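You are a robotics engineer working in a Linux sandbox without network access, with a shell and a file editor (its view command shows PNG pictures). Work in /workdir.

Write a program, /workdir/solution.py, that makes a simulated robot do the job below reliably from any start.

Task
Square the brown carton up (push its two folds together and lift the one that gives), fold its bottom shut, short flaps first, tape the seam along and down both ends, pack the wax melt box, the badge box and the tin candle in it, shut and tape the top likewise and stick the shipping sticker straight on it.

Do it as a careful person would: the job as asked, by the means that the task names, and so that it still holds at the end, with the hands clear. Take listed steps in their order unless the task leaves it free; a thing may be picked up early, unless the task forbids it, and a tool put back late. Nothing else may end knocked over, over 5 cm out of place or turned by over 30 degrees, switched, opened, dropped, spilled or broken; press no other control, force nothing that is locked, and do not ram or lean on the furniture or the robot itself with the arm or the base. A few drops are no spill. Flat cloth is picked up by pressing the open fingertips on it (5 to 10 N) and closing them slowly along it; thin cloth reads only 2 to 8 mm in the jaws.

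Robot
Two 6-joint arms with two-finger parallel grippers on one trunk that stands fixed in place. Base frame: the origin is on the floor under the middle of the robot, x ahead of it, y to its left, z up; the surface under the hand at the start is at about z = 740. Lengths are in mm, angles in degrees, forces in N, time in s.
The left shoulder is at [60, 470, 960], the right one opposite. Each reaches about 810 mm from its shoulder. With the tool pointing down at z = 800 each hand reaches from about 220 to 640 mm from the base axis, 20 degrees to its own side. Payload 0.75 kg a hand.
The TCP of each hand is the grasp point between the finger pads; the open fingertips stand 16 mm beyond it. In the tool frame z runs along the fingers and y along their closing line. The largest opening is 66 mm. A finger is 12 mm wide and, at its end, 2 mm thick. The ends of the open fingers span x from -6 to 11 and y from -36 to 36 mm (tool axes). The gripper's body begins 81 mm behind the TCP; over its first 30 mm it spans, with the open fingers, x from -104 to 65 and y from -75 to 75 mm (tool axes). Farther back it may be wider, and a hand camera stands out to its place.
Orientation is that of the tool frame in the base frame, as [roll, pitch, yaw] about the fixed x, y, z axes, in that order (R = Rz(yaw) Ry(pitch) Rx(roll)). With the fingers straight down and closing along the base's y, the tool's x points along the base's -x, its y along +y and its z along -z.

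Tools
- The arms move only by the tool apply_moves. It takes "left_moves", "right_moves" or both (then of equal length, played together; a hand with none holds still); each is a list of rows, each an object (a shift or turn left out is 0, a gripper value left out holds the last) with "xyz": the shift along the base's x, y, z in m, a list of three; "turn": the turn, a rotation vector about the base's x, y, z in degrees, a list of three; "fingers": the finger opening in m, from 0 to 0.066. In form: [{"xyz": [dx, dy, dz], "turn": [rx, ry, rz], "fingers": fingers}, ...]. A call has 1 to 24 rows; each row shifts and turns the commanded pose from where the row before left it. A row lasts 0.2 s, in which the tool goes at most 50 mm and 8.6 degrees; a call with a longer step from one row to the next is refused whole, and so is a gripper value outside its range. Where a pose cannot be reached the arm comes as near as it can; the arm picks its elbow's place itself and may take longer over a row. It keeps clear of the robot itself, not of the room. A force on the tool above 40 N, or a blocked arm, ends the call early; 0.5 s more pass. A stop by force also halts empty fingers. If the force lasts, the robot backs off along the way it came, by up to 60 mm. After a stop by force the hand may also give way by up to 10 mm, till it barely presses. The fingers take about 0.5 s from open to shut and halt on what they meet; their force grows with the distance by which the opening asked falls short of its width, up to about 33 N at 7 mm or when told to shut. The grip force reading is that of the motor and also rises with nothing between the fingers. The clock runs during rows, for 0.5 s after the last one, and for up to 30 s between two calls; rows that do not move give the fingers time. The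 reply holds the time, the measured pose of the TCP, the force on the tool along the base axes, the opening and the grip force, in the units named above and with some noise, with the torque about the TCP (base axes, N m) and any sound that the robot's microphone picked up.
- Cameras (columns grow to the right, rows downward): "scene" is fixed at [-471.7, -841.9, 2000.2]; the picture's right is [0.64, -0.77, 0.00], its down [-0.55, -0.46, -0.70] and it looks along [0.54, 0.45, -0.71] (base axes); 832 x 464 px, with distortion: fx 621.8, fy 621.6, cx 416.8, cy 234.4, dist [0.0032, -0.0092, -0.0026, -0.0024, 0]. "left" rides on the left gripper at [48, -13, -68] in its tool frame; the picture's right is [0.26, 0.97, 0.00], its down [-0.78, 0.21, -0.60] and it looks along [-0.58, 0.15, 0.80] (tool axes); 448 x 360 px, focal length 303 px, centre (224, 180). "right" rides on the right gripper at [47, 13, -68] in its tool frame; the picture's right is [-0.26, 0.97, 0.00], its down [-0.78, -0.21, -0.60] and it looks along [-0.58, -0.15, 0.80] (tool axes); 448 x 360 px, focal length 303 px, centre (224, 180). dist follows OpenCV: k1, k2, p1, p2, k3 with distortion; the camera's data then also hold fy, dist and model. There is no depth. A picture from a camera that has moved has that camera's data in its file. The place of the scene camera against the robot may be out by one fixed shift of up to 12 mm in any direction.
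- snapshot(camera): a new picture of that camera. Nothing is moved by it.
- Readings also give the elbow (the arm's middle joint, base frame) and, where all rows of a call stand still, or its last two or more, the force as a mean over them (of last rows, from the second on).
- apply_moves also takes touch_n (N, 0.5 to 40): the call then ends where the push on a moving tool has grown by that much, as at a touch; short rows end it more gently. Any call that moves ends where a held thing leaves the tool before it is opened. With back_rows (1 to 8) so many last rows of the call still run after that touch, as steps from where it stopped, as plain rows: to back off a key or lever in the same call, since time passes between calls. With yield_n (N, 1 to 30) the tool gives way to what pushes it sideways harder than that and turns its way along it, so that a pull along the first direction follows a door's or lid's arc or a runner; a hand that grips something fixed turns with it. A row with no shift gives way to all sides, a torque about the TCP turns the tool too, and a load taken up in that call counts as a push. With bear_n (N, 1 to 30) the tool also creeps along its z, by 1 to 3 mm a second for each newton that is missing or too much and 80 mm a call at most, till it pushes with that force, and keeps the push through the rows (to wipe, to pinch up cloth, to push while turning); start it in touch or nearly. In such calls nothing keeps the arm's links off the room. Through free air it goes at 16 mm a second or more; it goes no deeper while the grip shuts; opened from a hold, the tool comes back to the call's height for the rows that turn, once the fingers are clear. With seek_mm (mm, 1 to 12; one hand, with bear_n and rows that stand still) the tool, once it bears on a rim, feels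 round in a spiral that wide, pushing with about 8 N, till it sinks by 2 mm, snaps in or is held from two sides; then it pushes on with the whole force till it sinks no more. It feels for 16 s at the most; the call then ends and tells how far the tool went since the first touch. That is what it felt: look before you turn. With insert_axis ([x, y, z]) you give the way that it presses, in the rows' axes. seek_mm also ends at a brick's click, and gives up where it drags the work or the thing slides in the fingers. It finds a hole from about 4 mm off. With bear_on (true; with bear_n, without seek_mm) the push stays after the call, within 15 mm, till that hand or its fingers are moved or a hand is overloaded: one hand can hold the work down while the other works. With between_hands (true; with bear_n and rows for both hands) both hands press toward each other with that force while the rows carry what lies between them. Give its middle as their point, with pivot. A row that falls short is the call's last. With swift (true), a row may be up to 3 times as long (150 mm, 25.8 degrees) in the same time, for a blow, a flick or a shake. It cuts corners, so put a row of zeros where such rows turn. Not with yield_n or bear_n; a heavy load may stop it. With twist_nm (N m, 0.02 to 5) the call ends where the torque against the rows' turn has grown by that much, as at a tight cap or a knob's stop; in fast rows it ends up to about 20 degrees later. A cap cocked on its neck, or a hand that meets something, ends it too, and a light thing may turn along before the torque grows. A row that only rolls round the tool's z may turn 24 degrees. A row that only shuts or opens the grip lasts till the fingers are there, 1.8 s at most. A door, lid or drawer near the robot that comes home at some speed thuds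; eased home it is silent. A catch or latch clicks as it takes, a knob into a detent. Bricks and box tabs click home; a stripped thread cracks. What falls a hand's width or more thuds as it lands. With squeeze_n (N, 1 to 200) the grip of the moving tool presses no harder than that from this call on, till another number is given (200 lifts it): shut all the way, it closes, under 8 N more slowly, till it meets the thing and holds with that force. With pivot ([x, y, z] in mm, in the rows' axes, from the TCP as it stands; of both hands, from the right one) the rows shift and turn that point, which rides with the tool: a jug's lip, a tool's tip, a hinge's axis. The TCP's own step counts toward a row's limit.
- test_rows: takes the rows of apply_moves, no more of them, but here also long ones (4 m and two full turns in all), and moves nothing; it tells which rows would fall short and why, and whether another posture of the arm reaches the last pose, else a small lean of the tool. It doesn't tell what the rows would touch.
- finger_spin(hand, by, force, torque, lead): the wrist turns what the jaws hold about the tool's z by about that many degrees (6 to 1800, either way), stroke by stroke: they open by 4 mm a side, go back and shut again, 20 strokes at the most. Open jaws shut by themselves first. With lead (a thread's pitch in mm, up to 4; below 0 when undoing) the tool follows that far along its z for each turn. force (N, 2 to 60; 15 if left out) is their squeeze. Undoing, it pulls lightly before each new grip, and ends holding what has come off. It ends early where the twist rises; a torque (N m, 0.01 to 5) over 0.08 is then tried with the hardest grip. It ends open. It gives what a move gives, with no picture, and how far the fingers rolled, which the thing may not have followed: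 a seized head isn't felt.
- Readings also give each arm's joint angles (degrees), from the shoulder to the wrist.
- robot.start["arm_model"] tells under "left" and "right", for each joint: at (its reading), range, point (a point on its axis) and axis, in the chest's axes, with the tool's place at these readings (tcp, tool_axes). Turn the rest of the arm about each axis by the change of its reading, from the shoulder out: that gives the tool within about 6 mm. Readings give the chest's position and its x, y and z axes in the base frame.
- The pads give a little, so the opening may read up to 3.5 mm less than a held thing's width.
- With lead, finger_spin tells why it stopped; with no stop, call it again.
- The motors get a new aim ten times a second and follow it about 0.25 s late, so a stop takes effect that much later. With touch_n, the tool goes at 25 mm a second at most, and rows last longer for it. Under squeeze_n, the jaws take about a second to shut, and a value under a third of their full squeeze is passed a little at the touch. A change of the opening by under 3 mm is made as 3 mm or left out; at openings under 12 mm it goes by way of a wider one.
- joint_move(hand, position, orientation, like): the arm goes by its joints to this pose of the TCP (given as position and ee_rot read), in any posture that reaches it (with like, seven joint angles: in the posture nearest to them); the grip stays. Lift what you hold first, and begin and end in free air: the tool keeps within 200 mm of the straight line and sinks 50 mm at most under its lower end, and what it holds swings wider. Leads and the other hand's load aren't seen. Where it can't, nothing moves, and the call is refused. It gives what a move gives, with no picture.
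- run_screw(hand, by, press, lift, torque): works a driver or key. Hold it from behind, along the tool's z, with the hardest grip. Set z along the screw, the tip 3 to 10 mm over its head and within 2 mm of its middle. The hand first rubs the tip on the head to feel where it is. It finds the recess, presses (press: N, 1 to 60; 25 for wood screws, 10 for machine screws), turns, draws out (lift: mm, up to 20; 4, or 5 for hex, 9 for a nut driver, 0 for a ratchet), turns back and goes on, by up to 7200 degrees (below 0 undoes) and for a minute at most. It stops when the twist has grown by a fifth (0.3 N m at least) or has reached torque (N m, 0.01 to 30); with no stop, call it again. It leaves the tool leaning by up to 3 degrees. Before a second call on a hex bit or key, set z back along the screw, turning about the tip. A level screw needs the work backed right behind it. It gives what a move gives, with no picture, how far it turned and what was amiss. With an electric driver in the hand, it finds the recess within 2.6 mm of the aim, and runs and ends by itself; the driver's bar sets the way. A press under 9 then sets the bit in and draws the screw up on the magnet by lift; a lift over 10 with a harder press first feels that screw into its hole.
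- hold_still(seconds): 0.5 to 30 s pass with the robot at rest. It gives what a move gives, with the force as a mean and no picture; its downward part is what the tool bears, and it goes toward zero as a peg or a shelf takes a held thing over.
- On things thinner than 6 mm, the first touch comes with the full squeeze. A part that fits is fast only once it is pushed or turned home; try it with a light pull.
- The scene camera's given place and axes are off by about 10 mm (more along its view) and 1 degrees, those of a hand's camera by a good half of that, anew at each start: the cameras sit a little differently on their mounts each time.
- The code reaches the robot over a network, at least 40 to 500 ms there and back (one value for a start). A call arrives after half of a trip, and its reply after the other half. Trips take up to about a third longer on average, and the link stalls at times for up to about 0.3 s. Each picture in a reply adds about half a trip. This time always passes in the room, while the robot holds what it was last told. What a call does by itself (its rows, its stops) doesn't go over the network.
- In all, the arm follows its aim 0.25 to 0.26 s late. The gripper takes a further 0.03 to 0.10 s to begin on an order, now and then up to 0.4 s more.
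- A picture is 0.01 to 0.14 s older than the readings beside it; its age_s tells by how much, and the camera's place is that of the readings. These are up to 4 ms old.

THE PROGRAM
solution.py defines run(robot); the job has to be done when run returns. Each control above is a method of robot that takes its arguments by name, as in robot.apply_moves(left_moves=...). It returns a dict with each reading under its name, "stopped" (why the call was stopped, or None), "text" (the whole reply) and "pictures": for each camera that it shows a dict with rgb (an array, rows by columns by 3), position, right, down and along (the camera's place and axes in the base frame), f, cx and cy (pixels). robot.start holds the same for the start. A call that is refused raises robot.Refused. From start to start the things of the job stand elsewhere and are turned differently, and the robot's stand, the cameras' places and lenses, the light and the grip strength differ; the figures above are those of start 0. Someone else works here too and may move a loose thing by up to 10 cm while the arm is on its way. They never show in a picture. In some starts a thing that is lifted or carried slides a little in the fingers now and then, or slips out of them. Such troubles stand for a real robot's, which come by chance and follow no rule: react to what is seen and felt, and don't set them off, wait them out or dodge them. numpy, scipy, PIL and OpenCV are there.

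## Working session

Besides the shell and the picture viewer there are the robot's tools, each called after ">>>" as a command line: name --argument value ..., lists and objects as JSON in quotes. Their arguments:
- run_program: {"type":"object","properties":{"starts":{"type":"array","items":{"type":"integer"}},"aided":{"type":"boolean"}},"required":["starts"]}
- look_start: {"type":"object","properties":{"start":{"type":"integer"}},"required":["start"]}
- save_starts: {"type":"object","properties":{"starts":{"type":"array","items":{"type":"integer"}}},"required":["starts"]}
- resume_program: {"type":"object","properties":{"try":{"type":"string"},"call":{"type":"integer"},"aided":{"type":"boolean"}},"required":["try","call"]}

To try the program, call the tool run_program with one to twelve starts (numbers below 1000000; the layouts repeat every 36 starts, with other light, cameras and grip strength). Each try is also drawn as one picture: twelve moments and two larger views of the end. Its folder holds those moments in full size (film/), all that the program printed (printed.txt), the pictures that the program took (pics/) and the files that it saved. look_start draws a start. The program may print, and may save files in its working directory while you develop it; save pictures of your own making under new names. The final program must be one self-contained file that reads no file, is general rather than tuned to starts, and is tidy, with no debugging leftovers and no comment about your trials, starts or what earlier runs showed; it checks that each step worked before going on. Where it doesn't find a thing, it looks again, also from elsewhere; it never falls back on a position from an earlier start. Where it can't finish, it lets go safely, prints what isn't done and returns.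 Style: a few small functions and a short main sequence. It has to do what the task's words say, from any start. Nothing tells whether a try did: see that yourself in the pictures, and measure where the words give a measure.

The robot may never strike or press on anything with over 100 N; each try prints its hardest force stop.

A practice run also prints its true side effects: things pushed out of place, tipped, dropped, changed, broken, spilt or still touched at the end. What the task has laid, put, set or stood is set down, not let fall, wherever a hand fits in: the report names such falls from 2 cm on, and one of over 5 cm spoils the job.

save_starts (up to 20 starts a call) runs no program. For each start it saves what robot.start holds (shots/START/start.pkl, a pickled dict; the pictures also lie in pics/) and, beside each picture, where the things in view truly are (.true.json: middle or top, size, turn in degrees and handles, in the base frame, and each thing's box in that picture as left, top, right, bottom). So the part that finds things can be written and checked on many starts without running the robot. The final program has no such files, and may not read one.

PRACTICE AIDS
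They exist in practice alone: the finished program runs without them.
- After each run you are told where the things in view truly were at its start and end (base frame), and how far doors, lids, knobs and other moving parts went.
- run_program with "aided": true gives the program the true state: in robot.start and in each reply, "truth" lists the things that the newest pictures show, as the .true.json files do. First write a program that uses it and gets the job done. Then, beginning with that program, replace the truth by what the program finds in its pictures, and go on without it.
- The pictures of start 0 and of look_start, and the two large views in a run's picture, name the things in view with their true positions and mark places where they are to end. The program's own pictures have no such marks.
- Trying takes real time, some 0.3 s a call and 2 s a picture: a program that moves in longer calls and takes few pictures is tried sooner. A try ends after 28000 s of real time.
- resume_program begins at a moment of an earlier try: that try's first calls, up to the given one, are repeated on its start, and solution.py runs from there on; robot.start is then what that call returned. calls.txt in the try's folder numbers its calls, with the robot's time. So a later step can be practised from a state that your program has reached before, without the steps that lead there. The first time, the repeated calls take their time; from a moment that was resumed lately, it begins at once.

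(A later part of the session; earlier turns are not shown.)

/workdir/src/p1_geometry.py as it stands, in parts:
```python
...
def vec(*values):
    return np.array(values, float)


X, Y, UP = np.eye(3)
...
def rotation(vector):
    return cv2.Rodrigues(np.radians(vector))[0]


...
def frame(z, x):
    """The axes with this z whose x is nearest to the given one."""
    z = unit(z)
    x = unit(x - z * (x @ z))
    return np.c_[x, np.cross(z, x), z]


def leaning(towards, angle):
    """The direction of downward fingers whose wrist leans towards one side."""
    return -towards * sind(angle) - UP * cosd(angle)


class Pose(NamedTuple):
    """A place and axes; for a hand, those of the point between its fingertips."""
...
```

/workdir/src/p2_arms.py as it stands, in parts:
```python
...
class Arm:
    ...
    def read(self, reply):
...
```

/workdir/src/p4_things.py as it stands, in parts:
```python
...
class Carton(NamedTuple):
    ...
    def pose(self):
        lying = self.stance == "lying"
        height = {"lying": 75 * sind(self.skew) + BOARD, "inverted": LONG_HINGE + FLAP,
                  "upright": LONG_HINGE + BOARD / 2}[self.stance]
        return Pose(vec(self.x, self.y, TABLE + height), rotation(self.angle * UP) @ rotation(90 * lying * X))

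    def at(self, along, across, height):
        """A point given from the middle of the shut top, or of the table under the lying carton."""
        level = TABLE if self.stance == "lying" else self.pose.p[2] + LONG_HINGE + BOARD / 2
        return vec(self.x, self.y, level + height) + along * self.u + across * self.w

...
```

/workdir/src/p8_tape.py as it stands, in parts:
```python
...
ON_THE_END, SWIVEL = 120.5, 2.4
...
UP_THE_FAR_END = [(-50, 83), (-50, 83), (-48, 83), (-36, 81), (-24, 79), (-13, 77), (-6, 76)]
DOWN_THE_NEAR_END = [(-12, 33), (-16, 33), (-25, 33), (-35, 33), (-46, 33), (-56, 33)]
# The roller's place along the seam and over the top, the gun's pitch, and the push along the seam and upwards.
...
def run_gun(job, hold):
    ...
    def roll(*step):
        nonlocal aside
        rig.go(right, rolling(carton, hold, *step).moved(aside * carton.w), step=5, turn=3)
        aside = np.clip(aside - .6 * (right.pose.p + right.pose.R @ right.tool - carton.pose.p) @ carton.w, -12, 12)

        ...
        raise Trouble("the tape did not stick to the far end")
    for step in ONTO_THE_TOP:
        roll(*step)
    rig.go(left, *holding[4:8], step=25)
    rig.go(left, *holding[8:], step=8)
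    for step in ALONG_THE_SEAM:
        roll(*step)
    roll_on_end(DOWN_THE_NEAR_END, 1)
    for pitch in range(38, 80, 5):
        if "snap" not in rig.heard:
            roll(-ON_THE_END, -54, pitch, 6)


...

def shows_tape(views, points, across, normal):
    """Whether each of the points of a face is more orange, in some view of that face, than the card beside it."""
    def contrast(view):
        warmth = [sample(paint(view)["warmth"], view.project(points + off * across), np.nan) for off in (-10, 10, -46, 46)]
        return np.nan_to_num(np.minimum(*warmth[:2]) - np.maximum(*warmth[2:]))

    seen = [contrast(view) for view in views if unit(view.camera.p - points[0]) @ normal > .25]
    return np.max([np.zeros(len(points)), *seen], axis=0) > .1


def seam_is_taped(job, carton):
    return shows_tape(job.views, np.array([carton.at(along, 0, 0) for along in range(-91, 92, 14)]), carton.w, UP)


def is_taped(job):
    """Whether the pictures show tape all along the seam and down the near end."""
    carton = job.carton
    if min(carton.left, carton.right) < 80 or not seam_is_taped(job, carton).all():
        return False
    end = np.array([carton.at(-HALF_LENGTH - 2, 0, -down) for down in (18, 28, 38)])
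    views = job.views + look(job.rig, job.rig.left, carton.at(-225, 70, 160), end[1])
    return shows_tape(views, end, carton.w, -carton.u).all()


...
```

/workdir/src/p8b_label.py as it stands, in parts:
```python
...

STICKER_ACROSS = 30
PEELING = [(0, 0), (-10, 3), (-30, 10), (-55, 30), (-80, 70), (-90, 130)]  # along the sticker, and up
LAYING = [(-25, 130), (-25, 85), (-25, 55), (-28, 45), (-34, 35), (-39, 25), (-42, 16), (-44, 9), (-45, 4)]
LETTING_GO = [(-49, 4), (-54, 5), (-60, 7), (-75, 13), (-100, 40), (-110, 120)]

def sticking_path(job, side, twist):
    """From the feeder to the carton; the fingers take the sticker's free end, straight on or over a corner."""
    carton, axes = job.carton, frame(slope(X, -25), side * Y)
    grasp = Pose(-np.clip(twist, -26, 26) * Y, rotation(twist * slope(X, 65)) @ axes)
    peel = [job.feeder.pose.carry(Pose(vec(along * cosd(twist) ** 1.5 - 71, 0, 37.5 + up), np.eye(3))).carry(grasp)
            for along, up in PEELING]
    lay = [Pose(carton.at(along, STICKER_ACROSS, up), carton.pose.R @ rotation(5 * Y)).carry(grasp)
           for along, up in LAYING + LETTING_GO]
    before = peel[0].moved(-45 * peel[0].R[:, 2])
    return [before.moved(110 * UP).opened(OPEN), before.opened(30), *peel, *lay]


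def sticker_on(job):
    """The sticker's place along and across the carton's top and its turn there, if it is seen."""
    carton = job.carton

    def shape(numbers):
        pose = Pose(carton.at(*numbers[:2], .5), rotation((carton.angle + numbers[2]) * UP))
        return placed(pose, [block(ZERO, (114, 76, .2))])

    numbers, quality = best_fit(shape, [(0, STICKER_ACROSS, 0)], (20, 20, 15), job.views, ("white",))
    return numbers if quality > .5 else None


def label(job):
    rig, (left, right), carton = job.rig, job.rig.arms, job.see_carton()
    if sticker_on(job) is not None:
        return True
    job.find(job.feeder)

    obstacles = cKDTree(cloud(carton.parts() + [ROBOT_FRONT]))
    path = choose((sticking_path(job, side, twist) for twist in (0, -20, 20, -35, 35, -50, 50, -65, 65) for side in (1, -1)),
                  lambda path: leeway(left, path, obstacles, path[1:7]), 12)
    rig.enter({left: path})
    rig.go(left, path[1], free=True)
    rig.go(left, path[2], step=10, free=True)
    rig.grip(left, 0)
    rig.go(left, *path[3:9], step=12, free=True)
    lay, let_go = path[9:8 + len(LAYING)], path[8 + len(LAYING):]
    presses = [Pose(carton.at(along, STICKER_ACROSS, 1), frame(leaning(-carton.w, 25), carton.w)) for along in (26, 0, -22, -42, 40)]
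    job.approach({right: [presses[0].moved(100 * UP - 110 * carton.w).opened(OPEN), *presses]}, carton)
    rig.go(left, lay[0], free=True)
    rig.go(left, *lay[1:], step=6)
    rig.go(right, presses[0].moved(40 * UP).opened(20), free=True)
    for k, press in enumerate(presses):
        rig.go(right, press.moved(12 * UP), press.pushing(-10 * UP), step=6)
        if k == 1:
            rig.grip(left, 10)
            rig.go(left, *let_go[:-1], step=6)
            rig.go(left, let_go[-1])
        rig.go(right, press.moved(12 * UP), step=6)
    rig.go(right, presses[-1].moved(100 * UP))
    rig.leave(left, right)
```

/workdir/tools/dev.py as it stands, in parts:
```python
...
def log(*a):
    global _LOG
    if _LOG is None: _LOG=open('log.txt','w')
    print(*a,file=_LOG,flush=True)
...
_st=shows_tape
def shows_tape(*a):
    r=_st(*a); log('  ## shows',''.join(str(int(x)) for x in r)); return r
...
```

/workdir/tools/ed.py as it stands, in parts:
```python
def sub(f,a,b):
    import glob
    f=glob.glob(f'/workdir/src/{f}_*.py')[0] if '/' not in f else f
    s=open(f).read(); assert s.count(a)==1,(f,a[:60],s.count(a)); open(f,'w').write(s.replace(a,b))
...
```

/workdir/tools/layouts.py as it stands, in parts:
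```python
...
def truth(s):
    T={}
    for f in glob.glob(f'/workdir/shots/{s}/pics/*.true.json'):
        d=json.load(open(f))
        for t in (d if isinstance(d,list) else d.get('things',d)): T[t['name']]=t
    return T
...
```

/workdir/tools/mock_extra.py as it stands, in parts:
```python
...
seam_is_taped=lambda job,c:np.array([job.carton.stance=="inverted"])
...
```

```bash
cd /workdir; cat tools/dev.py tools/bd tools/ed.py tools/mockall; echo ----; cat tools/mock.py; echo ----; cat tools/st tools/rl
```

```text
# ================================================================ DEV
import pickle, base64, time, traceback, sys
np.set_printoptions(precision=1, suppress=True, linewidth=220)
_LOG=None; SHOTS=[]; TRUTH={}; CALLS=[0]; STATES={}
def log(*a):
    global _LOG
    if _LOG is None: _LOG=open('log.txt','w')
    print(*a,file=_LOG,flush=True)
class Spy:
    def __init__(s,r): s.r=r; s.start=r.start; s.Refused=r.Refused; s.last=r.start; s.note(r.start)
    def note(s,r):
        s.truth={t['name'].replace('brown carton ',''):t for t in r.get('truth') or []}; TRUTH.update(s.truth)
    def __getattr__(s,n):
        if n.startswith('__'): raise AttributeError(n)
        def f(**k):
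            try: r=getattr(s.r,n)(**k)
            except s.Refused as e: log('      ! REFUSED',n,str(e)[:120]); raise
            CALLS[0]+=1; s.note(r)
            if n!='snapshot': s.last=r
            s.extra=[l for l in r['text'].split('\n') if not l.startswith(('left_','right_','chest','time','stops so')) and 'joints allow' not in l]
            if n!='snapshot' and s.extra: log('      !',' | '.join(s.extra)[:200])
            return r
        return f
def _caller(n=1):
    f=sys._getframe(2); names=[]
    while f and len(names)<n:
        if f.f_code.co_name not in('go','grip','move','_move','<lambda>','<listcomp>','<genexpr>','run','look','_view'): names.append(f.f_code.co_name)
        f=f.f_back
    return '<'.join(names)
I=lambda v:' '.join(str(int(round(x))) for x in v)
F1=lambda v:' '.join('%.1f'%x for x in v)
_m=Rig.move
def _move(s,paths,*a,**k):
    try: _m(s,paths,*a,**k)
    finally:
        for arm in paths: log(f'[{CALLS[0]}]',_caller(),arm.name[0],F1(arm.pose.p),'e',F1(-arm.lag),'F',I(arm.force),'P',I(arm.goal.push),('Mz %.2f roller '%(arm.pose.R[:,2]@arm.torque)+I(on_carton(arm.pose.p+arm.pose.R@arm.tool)) if arm.weight else ''),'op',arm.opening,'q',I(arm.q))
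Rig.move=_move
_j=Rig.jump
def _jump(s,arm,q,*a,**k):
    _j(s,arm,q,*a,**k); log(f'[{CALLS[0]}] jump',arm.name[0],I(arm.pose.p),'q',I(arm.q))
Rig.jump=_jump
def _view(s,arm=None):
    name=arm.name if arm else 'scene'; pic=s.robot.snapshot(camera=name)['pictures'][name]; v=View(s,arm,pic); v.truth=dict(s.robot.truth); v.n=CALLS[0]
    cv2.imwrite(f'v{v.n:03d}_{name}.png',pic['rgb'][...,::-1])
    SHOTS.append(dict(n=v.n,cam=name,pic={k:x for k,x in pic.items() if k!='rgb'},q=v.q,truth=v.truth,by=_caller(2),opening=arm.opening if arm else None,poses=[(a.pose.p,a.pose.R) for a in s.arms]))
    pickle.dump(dict(shots=SHOTS,cal=[(a.offsets,a.shift,tuple(a.mount[:2]),tuple(a.given_mount[:2])) for a in s.arms],scene=s.scene_error,
        tones={(a.name if a else 'scene'):t for a,t in s.table_tones.items()},fingers=[None if a.finger_mask is None else np.packbits(a.finger_mask>0) for a in s.arms]),open('shots.pkl','wb'))
    return v
Rig.view=_view
def true_carton(T):
    ths=[T[n]['now'] if n!='back wall' else 180-T[n]['now'] for n in ('left wall','right wall','back wall') if n in T]
    if not ths: return None
    th=ths[0]; e=vec(cosd(th),0,sind(th)); H=[vec(-105,0,0),vec(105,0,0),vec(105,0,0)+150*e,vec(-105,0,0)+150*e]; M=[];W=[]; fl={}
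    for k,n in enumerate(['front','right','back','left']):
        d=unit(H[(k+1)%4]-H[k]); c=(H[k]+H[(k+1)%4])/2+1.75*np.cross([0,1,0],d); key='brown carton' if k==0 else n+' wall'
        if key in T: M.append(c); W.append(T[key]['centre'])
        for end,sg in (('top',1),('bottom',-1)):
            t=T.get(f'{n} {end} flap')
            if t: M.append(c+sg*vec(0,(51,47)[k%2],0)); W.append(t['pivot']); fl[n[0]+end[0]]=round(t['now'])
    if len(M)<3: return None
    M=np.array(M);W=np.array(W); R=Rotation.align_vectors(W-W.mean(0),M-M.mean(0))[0].as_matrix(); c=W.mean(0)-R@M.mean(0)+R@(75*e)
    return f"{F1(c)} az {bearing(R[:,0]):.1f} uz {R[2,0]:.2f} vz {R[2,1]:.2f} th {th:.0f} "+' '.join(f'{k}={v}' for k,v in fl.items())
def union(views):
    T={}
    for v in views: T.update(v.truth)
    return T
_fc=fit_carton
def fit_carton(views,guesses,*a,**k):
    t=time.time(); c,q=_fc(views,guesses,*a,**k)
    log(f'  ## [{CALLS[0]}] {_caller()} {c.stance} {F1(c[:4])} flaps {I(c[4:8])} q {q:.2f} ({time.time()-t:.0f}s) | true',true_carton(union(views))); return c,q
QS=[]; _bf=best_fit
def best_fit(*a,**k):
    r=_bf(*a,**k); QS.append(r[1]); return r
_loc=Thing.locate
def _locate(s,views,*a,**k):
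    QS.clear()
    ok=_loc(s,views,*a,**k); t=union(views).get({'tape gun':'red tape gun','sticker':'label feeder'}.get(s.name,s.name))
    log(f'  ## [{CALLS[0]}] {_caller()} {s.name}',F1([*s.pose.p[:2],bearing(s.pose.R[:,0])]) if ok else 'NOT FOUND',F1(10*np.array(QS[-2:])),'| true',t and (t['centre'],t['yaw'],t['tilt'])); return ok
Thing.locate=_locate
_ti=Trouble.__init__
def _tinit(s,*a): _ti(s,*a); log('  ## TROUBLE',*a)
Trouble.__init__=_tinit
JOB=None
def on_carton(p): c=JOB.carton; d=p-c.at(0,0,0); return vec(d@c.u,d@c.w,d[2])
def true_gun(t,Rg):
    hv=np.array(t['handles'][0])-t['centre']
    def f(x):
        R=rotation(x)@Rg
        return np.r_[R@vec(-89,-17,0)-hv,np.degrees(np.arccos(R[2,2]))-t['tilt'],x*.1]
    R=rotation(least_squares(f,np.zeros(3)).x)@Rg
    return t['centre']+R@ROLLER,R
_sh=see_hold
def see_hold(job):
    n=len(SHOTS); P=job.rig.right.pose; h=hold=slipped(0,SWIVEL)
    try: h=_sh(job); return h
    finally:
        T={}
        for s in SHOTS[n:]: T.update(s['truth'])
        g0,g1=P.carry(hold.inverse()),P.carry(h.inverse()); t=T.get('red tape gun')
        log('  ## hold: roller nominal',F1(on_carton(g0.p+g0.R@ROLLER)),'fit',F1(on_carton(g1.p+g1.R@ROLLER)),'raw',F1(FITS[-2][0]) if len(FITS[-2][0])==5 else '',[round(f[1],2) for f in FITS if len(f[0])==5][-1:],'true',t and (F1(on_carton(true_gun(t,g0.R)[0])),F1(rotvec(g0.R.T@true_gun(t,g0.R)[1]))))
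FITS=[]; _fit=fit
def fit(*a,**k):
    r=_fit(*a,**k); FITS.append(r); return r
_it=is_taped
def is_taped(job):
    r=_it(job); log('  ## taped',r); return r
_st=shows_tape
def shows_tape(*a):
    r=_st(*a); log('  ## shows',''.join(str(int(x)) for x in r)); return r
_ip=is_packed
def is_packed(job,good):
    r=_ip(job,good); t=SHOTS[-1]['truth'].get(good.name); log('  ## packed',good.name,r,'q %.2f'%QS[-1],'true',t and (I(on_carton(vec(*t['centre']))),round(t['yaw']-job.carton.angle),t['tilt'])); return r
_so=sticker_on
def sticker_on(job):
    r=_so(job); t=union(job.views).get('shipping sticker'); log('  ## sticker',r,'q %.2f'%QS[-1],'true',t and (I(on_carton(vec(*t['centre']))),round(t['yaw']-job.carton.angle),t['tilt'])); return r
def enc(o,job):
    if isinstance(o,(Pose,Carton)): return ('@',type(o).__name__,[enc(x,job) for x in o])
    if isinstance(o,Thing): return ('@','thing',o.name)
    if isinstance(o,Arm): return ('@','arm',o.name)
    if isinstance(o,View): return None
    if isinstance(o,list): return [enc(x,job) for x in o]
    if isinstance(o,dict): return ('@','dict',[(enc(k,job),enc(v,job)) for k,v in o.items()])
    if isinstance(o,np.ndarray) and o.size>10000: return ('@','mask',np.packbits(o>0))
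    return o
def dec(o,job):
    if isinstance(o,list): return [dec(x,job) for x in o]
    if isinstance(o,tuple) and o and isinstance(o[0],str) and o[0]=='@':
        k,v=o[1:]
        if k=='thing': return [t for t in things(job) if t.name==v][0]
        if k=='arm': return getattr(job.rig,v)
        if k=='dict': return {dec(a,job):dec(b,job) for a,b in v}
        if k=='mask': return np.float32(np.unpackbits(v).reshape(360,448))
        return globals()[k](*[dec(x,job) for x in v])
    return o
things=lambda job:(*job.goods,job.gun,job.feeder)
def objs(job): return [job,job.rig,*job.rig.arms,*things(job)]
SKIP={'rig','robot','goods','gun','feeder','left','right','arms','views','home','parts','solids','colours','size','period'}
def save(job,name):
    import zlib
    STATES[name]=(CALLS[0],base64.b64encode(zlib.compress(pickle.dumps([{k:enc(v,job) for k,v in o.__dict__.items() if k not in SKIP} for o in objs(job)]))).decode())
    pickle.dump(STATES,open('states.pkl','wb'))
def restore(job):
    import zlib
    CALLS[0]=STATE[0]
    for o,d in zip(objs(job),pickle.loads(zlib.decompress(base64.b64decode(STATE[1])))): o.__dict__.update({k:dec(v,job) for k,v in d.items()})
def begin(robot):
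    spy=Spy(robot)
    if STATE: spy.start=dict(spy.start,pictures={h:dict(position=[0,0,0],along=[0,0,1],right=[1,0,0]) for h in('left','right')})
    global JOB
    job=JOB=Job(spy)
    if STATE: restore(job)
    return job
def run(robot):
    job=begin(robot); names=[f.__name__ for f in STEPS]; t0=time.time()
    for step in STEPS[names.index(FIRST) if FIRST else 0:names.index(LAST)+1 if LAST else None]:
        save(job,step.__name__); log(f'==== {step.__name__} call {CALLS[0]} real {time.time()-t0:.0f} sim {job.rig.robot.last["time"]}')
        try: step(job)
        except Exception: log('==== FAILED',traceback.format_exc()[-700:]); print('FAILED',step.__name__); return
    save(job,'end'); log(f'==== end call {CALLS[0]} real {time.time()-t0:.0f} sim {job.rig.robot.last["time"]}')
#!/usr/bin/env python3
# bd [last=STEP] [from=RUN:STEP[:ASSTEP]] [x=file]
import sys,glob,pickle
o=dict(a.split('=') for a in sys.argv[1:]); st=first=None
if 'from' in o:
    r,first,*as_=o['from'].split(':'); d=sorted(glob.glob(f'/workdir/runs/{r}*'))[0]; st=pickle.load(open(d+'/states.pkl','rb'))[first]; first=(as_ or [first])[0]; print('resume',d.split('/')[-1],'call',st[0])
s=''.join(open(f).read() for f in sorted(glob.glob('/workdir/src/p*.py')))
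s+=f"\nSTATE={st!r}\nFIRST={first!r}\nLAST={o.get('last')!r}\n"+open('/workdir/tools/dev.py').read()
if 'x' in o: s+=open(f"/workdir/tools/{o['x']}.py").read()
compile(s,'solution.py','exec'); open('/workdir/solution.py','w').write(s)
def sub(f,a,b):
    import glob
    f=glob.glob(f'/workdir/src/{f}_*.py')[0] if '/' not in f else f
    s=open(f).read(); assert s.count(a)==1,(f,a[:60],s.count(a)); open(f,'w').write(s.replace(a,b))
def redo(f,name,new):
    """replace a top-level def/class (or indented method if name starts with spaces)"""
    import glob,re
    f=glob.glob(f'/workdir/src/{f}_*.py')[0] if '/' not in f else f
    L=open(f).read().split('\n'); ind=len(name)-len(name.lstrip()); pre=' '*ind
    i=[k for k,l in enumerate(L) if l.startswith((pre+'def '+name.strip()+'(',pre+'class '+name.strip()))]; assert len(i)==1,(f,name,i); i=i[0]; j=i+1
    while j<len(L) and (not L[j].strip() or len(L[j])-len(L[j].lstrip())>ind): j+=1
    while not L[j-1].strip(): j-=1
    open(f,'w').write('\n'.join(L[:i]+(new.strip('\n').split('\n') if new else [])+L[j+(0 if new else 2-ind//4):]))
#!/bin/bash
cd /workdir; (python3 tools/mock.py "$@" $(seq 0 17) > /tmp/m1.txt 2>&1 &  python3 tools/mock.py "$@" $(seq 18 35) > /tmp/m2.txt 2>&1; wait); cat /tmp/m1.txt /tmp/m2.txt | grep -v '^[0-9]* [0-9]*s$' | tr -s ' ' | tr -d '.'
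----
import sys,glob,time,traceback,collections,os,json
sys.path.insert(0,'/workdir/tools')
from layouts import truth
exec(''.join(open(f).read() for f in sorted(glob.glob('/workdir/src/p*.py'))))
np.set_printoptions(precision=0,suppress=True,linewidth=200)
W={}
def caller():
    f=sys._getframe(2); names=[]
    while f:
        if f.f_code.co_name=='repeat': return names[-1]
        names.append(f.f_code.co_name); f=f.f_back
    return names[0]
def note(k,v,extra=''):
    if v<W.get(k,(1e9,))[0]: W[k]=(round(float(v)),extra)
class Rig(Rig):
    def __init__(s,r):
        s.left=Arm('left',1,vec(340,220,1030)); s.right=Arm('right',-1,vec(360,-400,1030)); s.arms=(s.left,s.right); s.heard=''
        for a in s.arms:
            a.mount=Pose(vec(48,-13*a.side,-84),frame(vec(-.58,.15*a.side,.8),vec(.26*a.side,.97,0))); s.jump(a,vec(45,15,85,0,80,45)); a.opening=66; a.force=a.torque=ZERO
    def jump(s,a,q): a.q=q; a.pose=a.goal=a.forward(q)
    def move(s,paths,step=40,turn=7,**k):
        c=caller()
        for a,path in paths.items():
            for p in path:
                n=a.goal.steps_to(p,30,12)
                for i in range(1,n+1):
                    x=a.goal.towards(p,i/n); a.q=a.nearest(a.postures(x),a.q); e=a.follow([x],a.q)[0]; note((c,a.name[0],'ease'),e,(x.p,a.q))
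                    H=cloud(placed(x,HAND_PARTS))
                    if x.p[2]<950:
                        note((c,a.name[0],'feeder'),s.feeder.query(H,distance_upper_bound=40)[0].min())
                        note((c,a.name[0],'platform'),np.maximum(H[:,0]-178,H[:,2]-845).min(),x.p)
                a.pose=a.goal=p.opened(None)
                if p.fingers: a.opening=p.fingers
        s.heard+='rip '+'snap'*int(abs(s.right.pose.R[2,0])>.78)
    def take_hold(s,a,w,**k): a.opening=w
    def touch_table(s,arms): return {a:742 for a in arms}
    def wait(s,t): pass
    def view(s,a=None): return None
    def back_off(s,*arms):
        if len(arms)>1: raise
        super().back_off(*arms)
Thing.locate=lambda s,*a,**k:True
fit_carton=lambda v,g:(g[0],1)
if os.path.exists('/workdir/tools/mock_extra.py'): exec(open('/workdir/tools/mock_extra.py').read())
_cp=Job.clear_place
def cp(s,places,sweep):
    p=_cp(s,places,sweep); g=gap(s.rig.feeder,sweep(p)); note((caller(),'carton','feeder'),g,np.array(p))
    if places.index(p): W[(caller(),'place',str(np.round(p)))]=(0,'')
    return p
Job.clear_place=cp
_carry=carry
def carry(job,arm,good,path):
    W[('carry',good.name[:3],arm.name[0],str(path[1].p[:2]),str(path[-1].p[:2]),round(np.degrees(np.arccos(min(1,-path[1].R[2,2])))))]=(-1 if '-c' in sys.argv else 99,''); _carry(job,arm,good,path)
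EXTRA=json.load(open('/workdir/tools/truths.json')) if os.path.exists('/workdir/tools/truths.json') else {}
def setup(s):
    T=truth(s); T.update(EXTRA.get(str(s),{})); job=Job(None)
    for t,n in zip((*job.goods,job.gun),('wax melt box','badge box','tin candle','red tape gun')):
        d=T.get(n) or dict(centre=(450,-620) if 'gun' in n else (240,420),yaw=0); t.pose=t.lying(*d['centre'][:2],d['yaw'])
    k=T['shipping sticker']; job.feeder.pose=job.feeder.lying(*(vec(*k['centre'])+26*heading(k['yaw']+90))[:2],k['yaw']+90); job.gun_place=job.gun.pose
    c=T.get('brown carton') or dict(centre=(420,-250,0),yaw=-90); job.carton=Carton(*(vec(*c['centre'])+75*heading(c['yaw']))[:2],c['yaw'],2)
    job.rig.feeder=cKDTree(cloud(placed(job.feeder.pose,job.feeder.solids)))
    return job
if __name__=='__main__':
  S=[int(a) for a in sys.argv[1:] if a.isdigit()] or range(36)
  for s in S:
    W.clear(); job=setup(s); t=time.time()
    try:
        for step in STEPS[1:]: step(job)
    except Exception as e: print(s,'FAIL',step.__name__,traceback.format_exc()[-500:] if not isinstance(e,Trouble) else e)
    lim={'ease':4,'feeder':10,'platform':3}
    print(s,'%.0fs'%(time.time()-t),*[f"\n    {' '.join(map(str,k))} {v[0]} {v[1]}".replace('array','') for k,v in W.items() if v[0]<lim.get(k[2],1) or '-v' in sys.argv and v[0]<40])
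----
#!/bin/bash
# st RUN STEP [pattern]: the log of one step
sed -n "/^==== $2/,/^==== [^F]/p" /workdir/runs/$1/log.txt | sed -n '1p;2,${/^==== [a-z]/q;p}' | grep -E "${3:-##|====|!}" | sed 's/ *(\([0-9]*\)s) / /; s/^ *//' | cut -c1-${W:-200}
#!/bin/bash
# rl RUN STEP [near]: compact roller log
W=300 /workdir/tools/st $1 $2 'roller -?[0-9]+ -?[0-9]+ -?[0-9]+ op|!|## hold|## taped' | python3 -c "
import sys,re
near='$3'=='near'; on=not near
for l in sys.stdin:
    m=re.match(r'\[(\d+)\] (\S+).* P (\S+) \S+ (\S+) Mz (\S+) roller (\S+) (\S+) (\S+) op (\S+) q (.*)',l)
    if m:
        if m[2]!='roll': continue
        on=not near or int(m[6])<-95
        if on: print(' | %s,%s P%s M%s'%(m[6],m[8],m[3],m[5].replace('0.','.'))+(' op'+m[9] if abs(float(m[9])-22)>1 else ''),end='')
    elif 'heard:' in l and 'reach' not in l:
        if on: print(' <'+l.split('heard: ')[1].strip().replace('rip','R').replace(', ','')+'>',end='')
    elif 'taped' in l: print(' ==',l.split()[2])
    elif 'hold' not in l: print(' !'+l.strip()[-70:-40],end='')
"; echo
```

```bash
cd /workdir; cat > /tmp/e.py <<'EOF'
exec(open('/workdir/tools/ed.py').read())
sub('p8',"(-35, 33), (-46, 33), (-56, 33)]","(-35, 33), (-44, 34), (-52, 37)]")
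sub('p8',"""    for pitch in range(38, 80, 5):
        if "snap" not in rig.heard:
            roll(-ON_THE_END, -54, pitch, 6)""","""    for pitch in range(42, 80, 5):
        if "snap" not in rig.heard:
            roll(-ON_THE_END, -53, pitch, 6)""")
sub('p8',"def shows_tape(views, points, across, normal):","def shows_tape(views, points, across, normal, enough):")
sub('p8',"*seen], axis=0) > .1","*seen], axis=0) > enough")
sub('p8',"for along in range(-91, 92, 14)]), carton.w, UP)","for along in range(-91, 92, 14)]), carton.w, UP, .4)")
sub('p8',"carton.w, -carton.u).all()","carton.w, -carton.u, .1).all()")
sub('p8b',"STICKER_ACROSS = 30\n","STICKER_PLACE = vec(14, 30, 0)  # along and across the carton's top\n")
sub('p8b',"""Pose(carton.at(along, STICKER_ACROSS, up), carton.pose.R @ rotation(5 * Y))""","""Pose(carton.at(*STICKER_PLACE + (along, 0, up)), carton.pose.R @ rotation(7 * Y))""")
sub('p8b',"[(0, STICKER_ACROSS, 0)]","[STICKER_PLACE]")
sub('p8b',"""    presses = [Pose(carton.at(along, STICKER_ACROSS, 1), frame(leaning(-carton.w, 25), carton.w)) for along in (26, 0, -22, -42, 40)]""",
"""    presses = [Pose(carton.at(*STICKER_PLACE + (along, 0, 1)), frame(leaning(-carton.w, 25), carton.w))
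               for along in (26, 0, -22, -42, 40)]""")
sub('p8b',"(-60, 7), (-75, 13)","(-60, 8), (-75, 16)")
sub('/workdir/tools/dev.py',"""print('FAILED',step.__name__); return
""","""print('FAILED',step.__name__)
        else: continue
        if step.__name__ not in('fill','tape_top','gun_back') and not(step.__name__=='tape_bottom' and not job.guesses and seam_is_taped(job,job.carton).mean()>.7): return
""")
sub('/workdir/tools/dev.py',"""def shows_tape(*a):
    r=_st(*a); log('  ## shows',''.join(str(int(x)) for x in r)); return r""","""def shows_tape(*a):
    r=_st(*a); log('  ## shows',''.join(str(int(x)) for x in r),''.join(str(int(x)) for x in sum(_st(*a[:-1],t/10)*1 for t in range(1,10)))); return r""")
EOF
python3 /tmp/e.py; tools/bd; cat tools/mock_extra.py; tools/mockall | grep -E "platform|FAIL" | awk '{print $1,$2,$3,$4}' | sort | uniq -c
```

```text
look=lambda *a,**k:[]
see_hold=lambda job:slipped(0,SWIVEL)
seam_is_taped=lambda job,c:np.array([job.carton.stance=="inverted"])
is_taped=lambda job:min(job.carton.left,job.carton.right)>80
is_packed=lambda job,good:True
Job.find=lambda s,t:None
def _see(s):
    if s.guesses: s.carton,s.guesses=s.guesses[0],[]
    return s.carton
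Job.see_carton=_see
sticker_on=lambda job:getattr(job,'stuck',None)
_label=label
def label(job):
    p=job.see_carton()[:3]; r=_label(job)
    if job.see_carton()[:3]==p: job.stuck=1
    else: W[('label','place',str(np.round(job.carton[:3])))]=(0,'')
    return r
_clasp=clasp
def clasp(job,place,turning=False):
    if not turning: W[('shift','place',str(np.round(place)))]=(0,'')
    _clasp(job,place,turning)
_sp=sticking_path
def sticking_path(job,side,twist):
    W[('twist','','')]=(0 if twist else 1,twist); return _sp(job,side,twist)
_bend=bend
def bend(job,sides,first,last,*a):
    if last<100: return _bend(job,sides,first,last,*a)
    P=job.carton.parts(); tree=cKDTree(np.vstack([p[0]+np.array(list(itertools.product(np.linspace(0,1,70),np.linspace(0,1,25),(0,1))))@(p[[4,2,1]]-p[0]) for p in (P[1],P[7])])); mv=job.rig.move
    def move(paths,**k):
        for arm,path in paths.items():
            for p in path:
                H=np.vstack([h[0]+np.array(list(itertools.product(*[np.linspace(0,1,14)]*3)))@(h[[4,2,1]]-h[0]) for h in placed(p,HAND_PARTS[2:])])
                note(('short '+job.carton.stance,arm.name[0],'rail'),tree.query(H,distance_upper_bound=40)[0].min())
        mv(paths,**k)
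    job.rig.move=move; _bend(job,sides,first,last,*a); job.rig.move=mv
      1 label l platform -4
```

```bash
cd /workdir; grep -hE "platform" -B3 /tmp/m1.txt /tmp/m2.txt | cut -c1-150; python3 tools/mock.py 0 -v | grep -E "platform" | cut -c1-120; python3 tools/mock.py 3 -v | grep -E "label" | cut -c1-150
```

```text
    shift place [ 330 -190    2] 0  
    open_out l ease 1 (([ 328., -139.,  972.]), ([ 62.,  52.,  26.,  13.,  75., 154.])) 
    twist   0 65 
    label l platform -4 [270. 289. 823.]
    park l platform 21 [265. 290. 760.] 
    stand_on_end l platform 9 [ 273. -182.  895.] 
    fold_short_flaps l platform 39 [279.   8. 809.] 
    tape r platform 8 [118. -77. 937.] 
    turn_over l platform 36 [327. -51. 873.] 
    drag r platform 25 [ 241. -159.  882.] 
    pack l platform 12 [265. 293. 762.] 
    label l platform 8 [328. -78. 854.] 
    label l ease 12 (([261., 249., 905.]), ([  9.,  11., 166., -63., -78., -64.])) 
    label l platform -4 [270. 289. 823.] 
    label l feeder 11  
    label r ease 30 (([346., -79., 846.]), ([ 47.,  22., 104.,  26.,  38., 121.]))
```

```bash
cd /workdir; cat > /tmp/e.py <<'EOF'
exec(open('/workdir/tools/ed.py').read())
sub('p8b',"""for twist in (0, -20, 20, -35, 35, -50, 50, -65, 65) for side in (1, -1)),""","""for twist in sorted(range(-72, 73, 12), key=abs) for side in (1, -1)),""")
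EOF
python3 /tmp/e.py; tools/bd;  python3 tools/mock.py 3 24 8 -v | grep -E "label l|twist" | cut -c1-150; python3 - <<'EOF'
import sys; sys.path.insert(0,'/workdir/tools')
from layouts import truth
for s in range(36):
    k=truth(s)['shipping sticker']; print(s,[round(x) for x in k['centre'][:2]],round(k['yaw']+90),end=' | ')
EOF
```

```text
    twist   0 -72 
    label l ease 18 (([289., -50., 886.]), ([ 60.,  32., 118., 157.,  52., -48.])) 
    label l platform 12 [274. 291. 821.] 
    label l feeder 6  
    twist   0 -60 
    label l ease 17 (([364., -54., 976.]), ([ 56.,  21., 107., -25., -25., -41.])) 
    label l platform 15 [289. -50. 886.] 
    label l feeder 15  
    twist   0 -12 
    label l ease 16 (([ 334., -126.,  850.]), ([ 80.,  54.,  61., -68.,  55.,  17.])) 
    label l platform 7 [ 308. -125.  862.] 
    label l feeder 25  
0 [473, 146] -13 | 1 [466, 189] 21 | 2 [539, 179] -2 | 3 [327, 218] -4 | 4 [471, 233] 16 | 5 [504, 140] 0 | 6 [442, 207] -14 | 7 [446, 142] 18 | 8 [471, -11] -6 | 9 [482, 53] 16 | 10 [553, 149] -1 | 11 [438, 294] -5 | 12 [554, 240] 0 | 13 [510, 2] 2 | 14 [459, 232] 29 | 15 [630, 154] 16 | 16 [463, 225] -7 | 17 [454, 290] 0 | 18 [537, 163] 5 | 19 [569, 183] 2 | 20 [525, 4] 2 | 21 [501, 209] 1 | 22 [452, 213] 15 | 23 [594, 94] -3 | 24 [387, 119] -6 | 25 [551, 120] 31 | 26 [528, 89] 14 | 27 [593, 62] -3 | 28 [521, 297] -2 | 29 [554, 240] 0 | 30 [559, 210] -1 | 31 [476, 118] 9 | 32 [504, 90] 0 | 33 [554, 290] 0 | 34 [613, 97] -23 | 35 [511, 114] -21 | 
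```

```bash
cd /workdir; tools/bd
```

```text
(no output)
```

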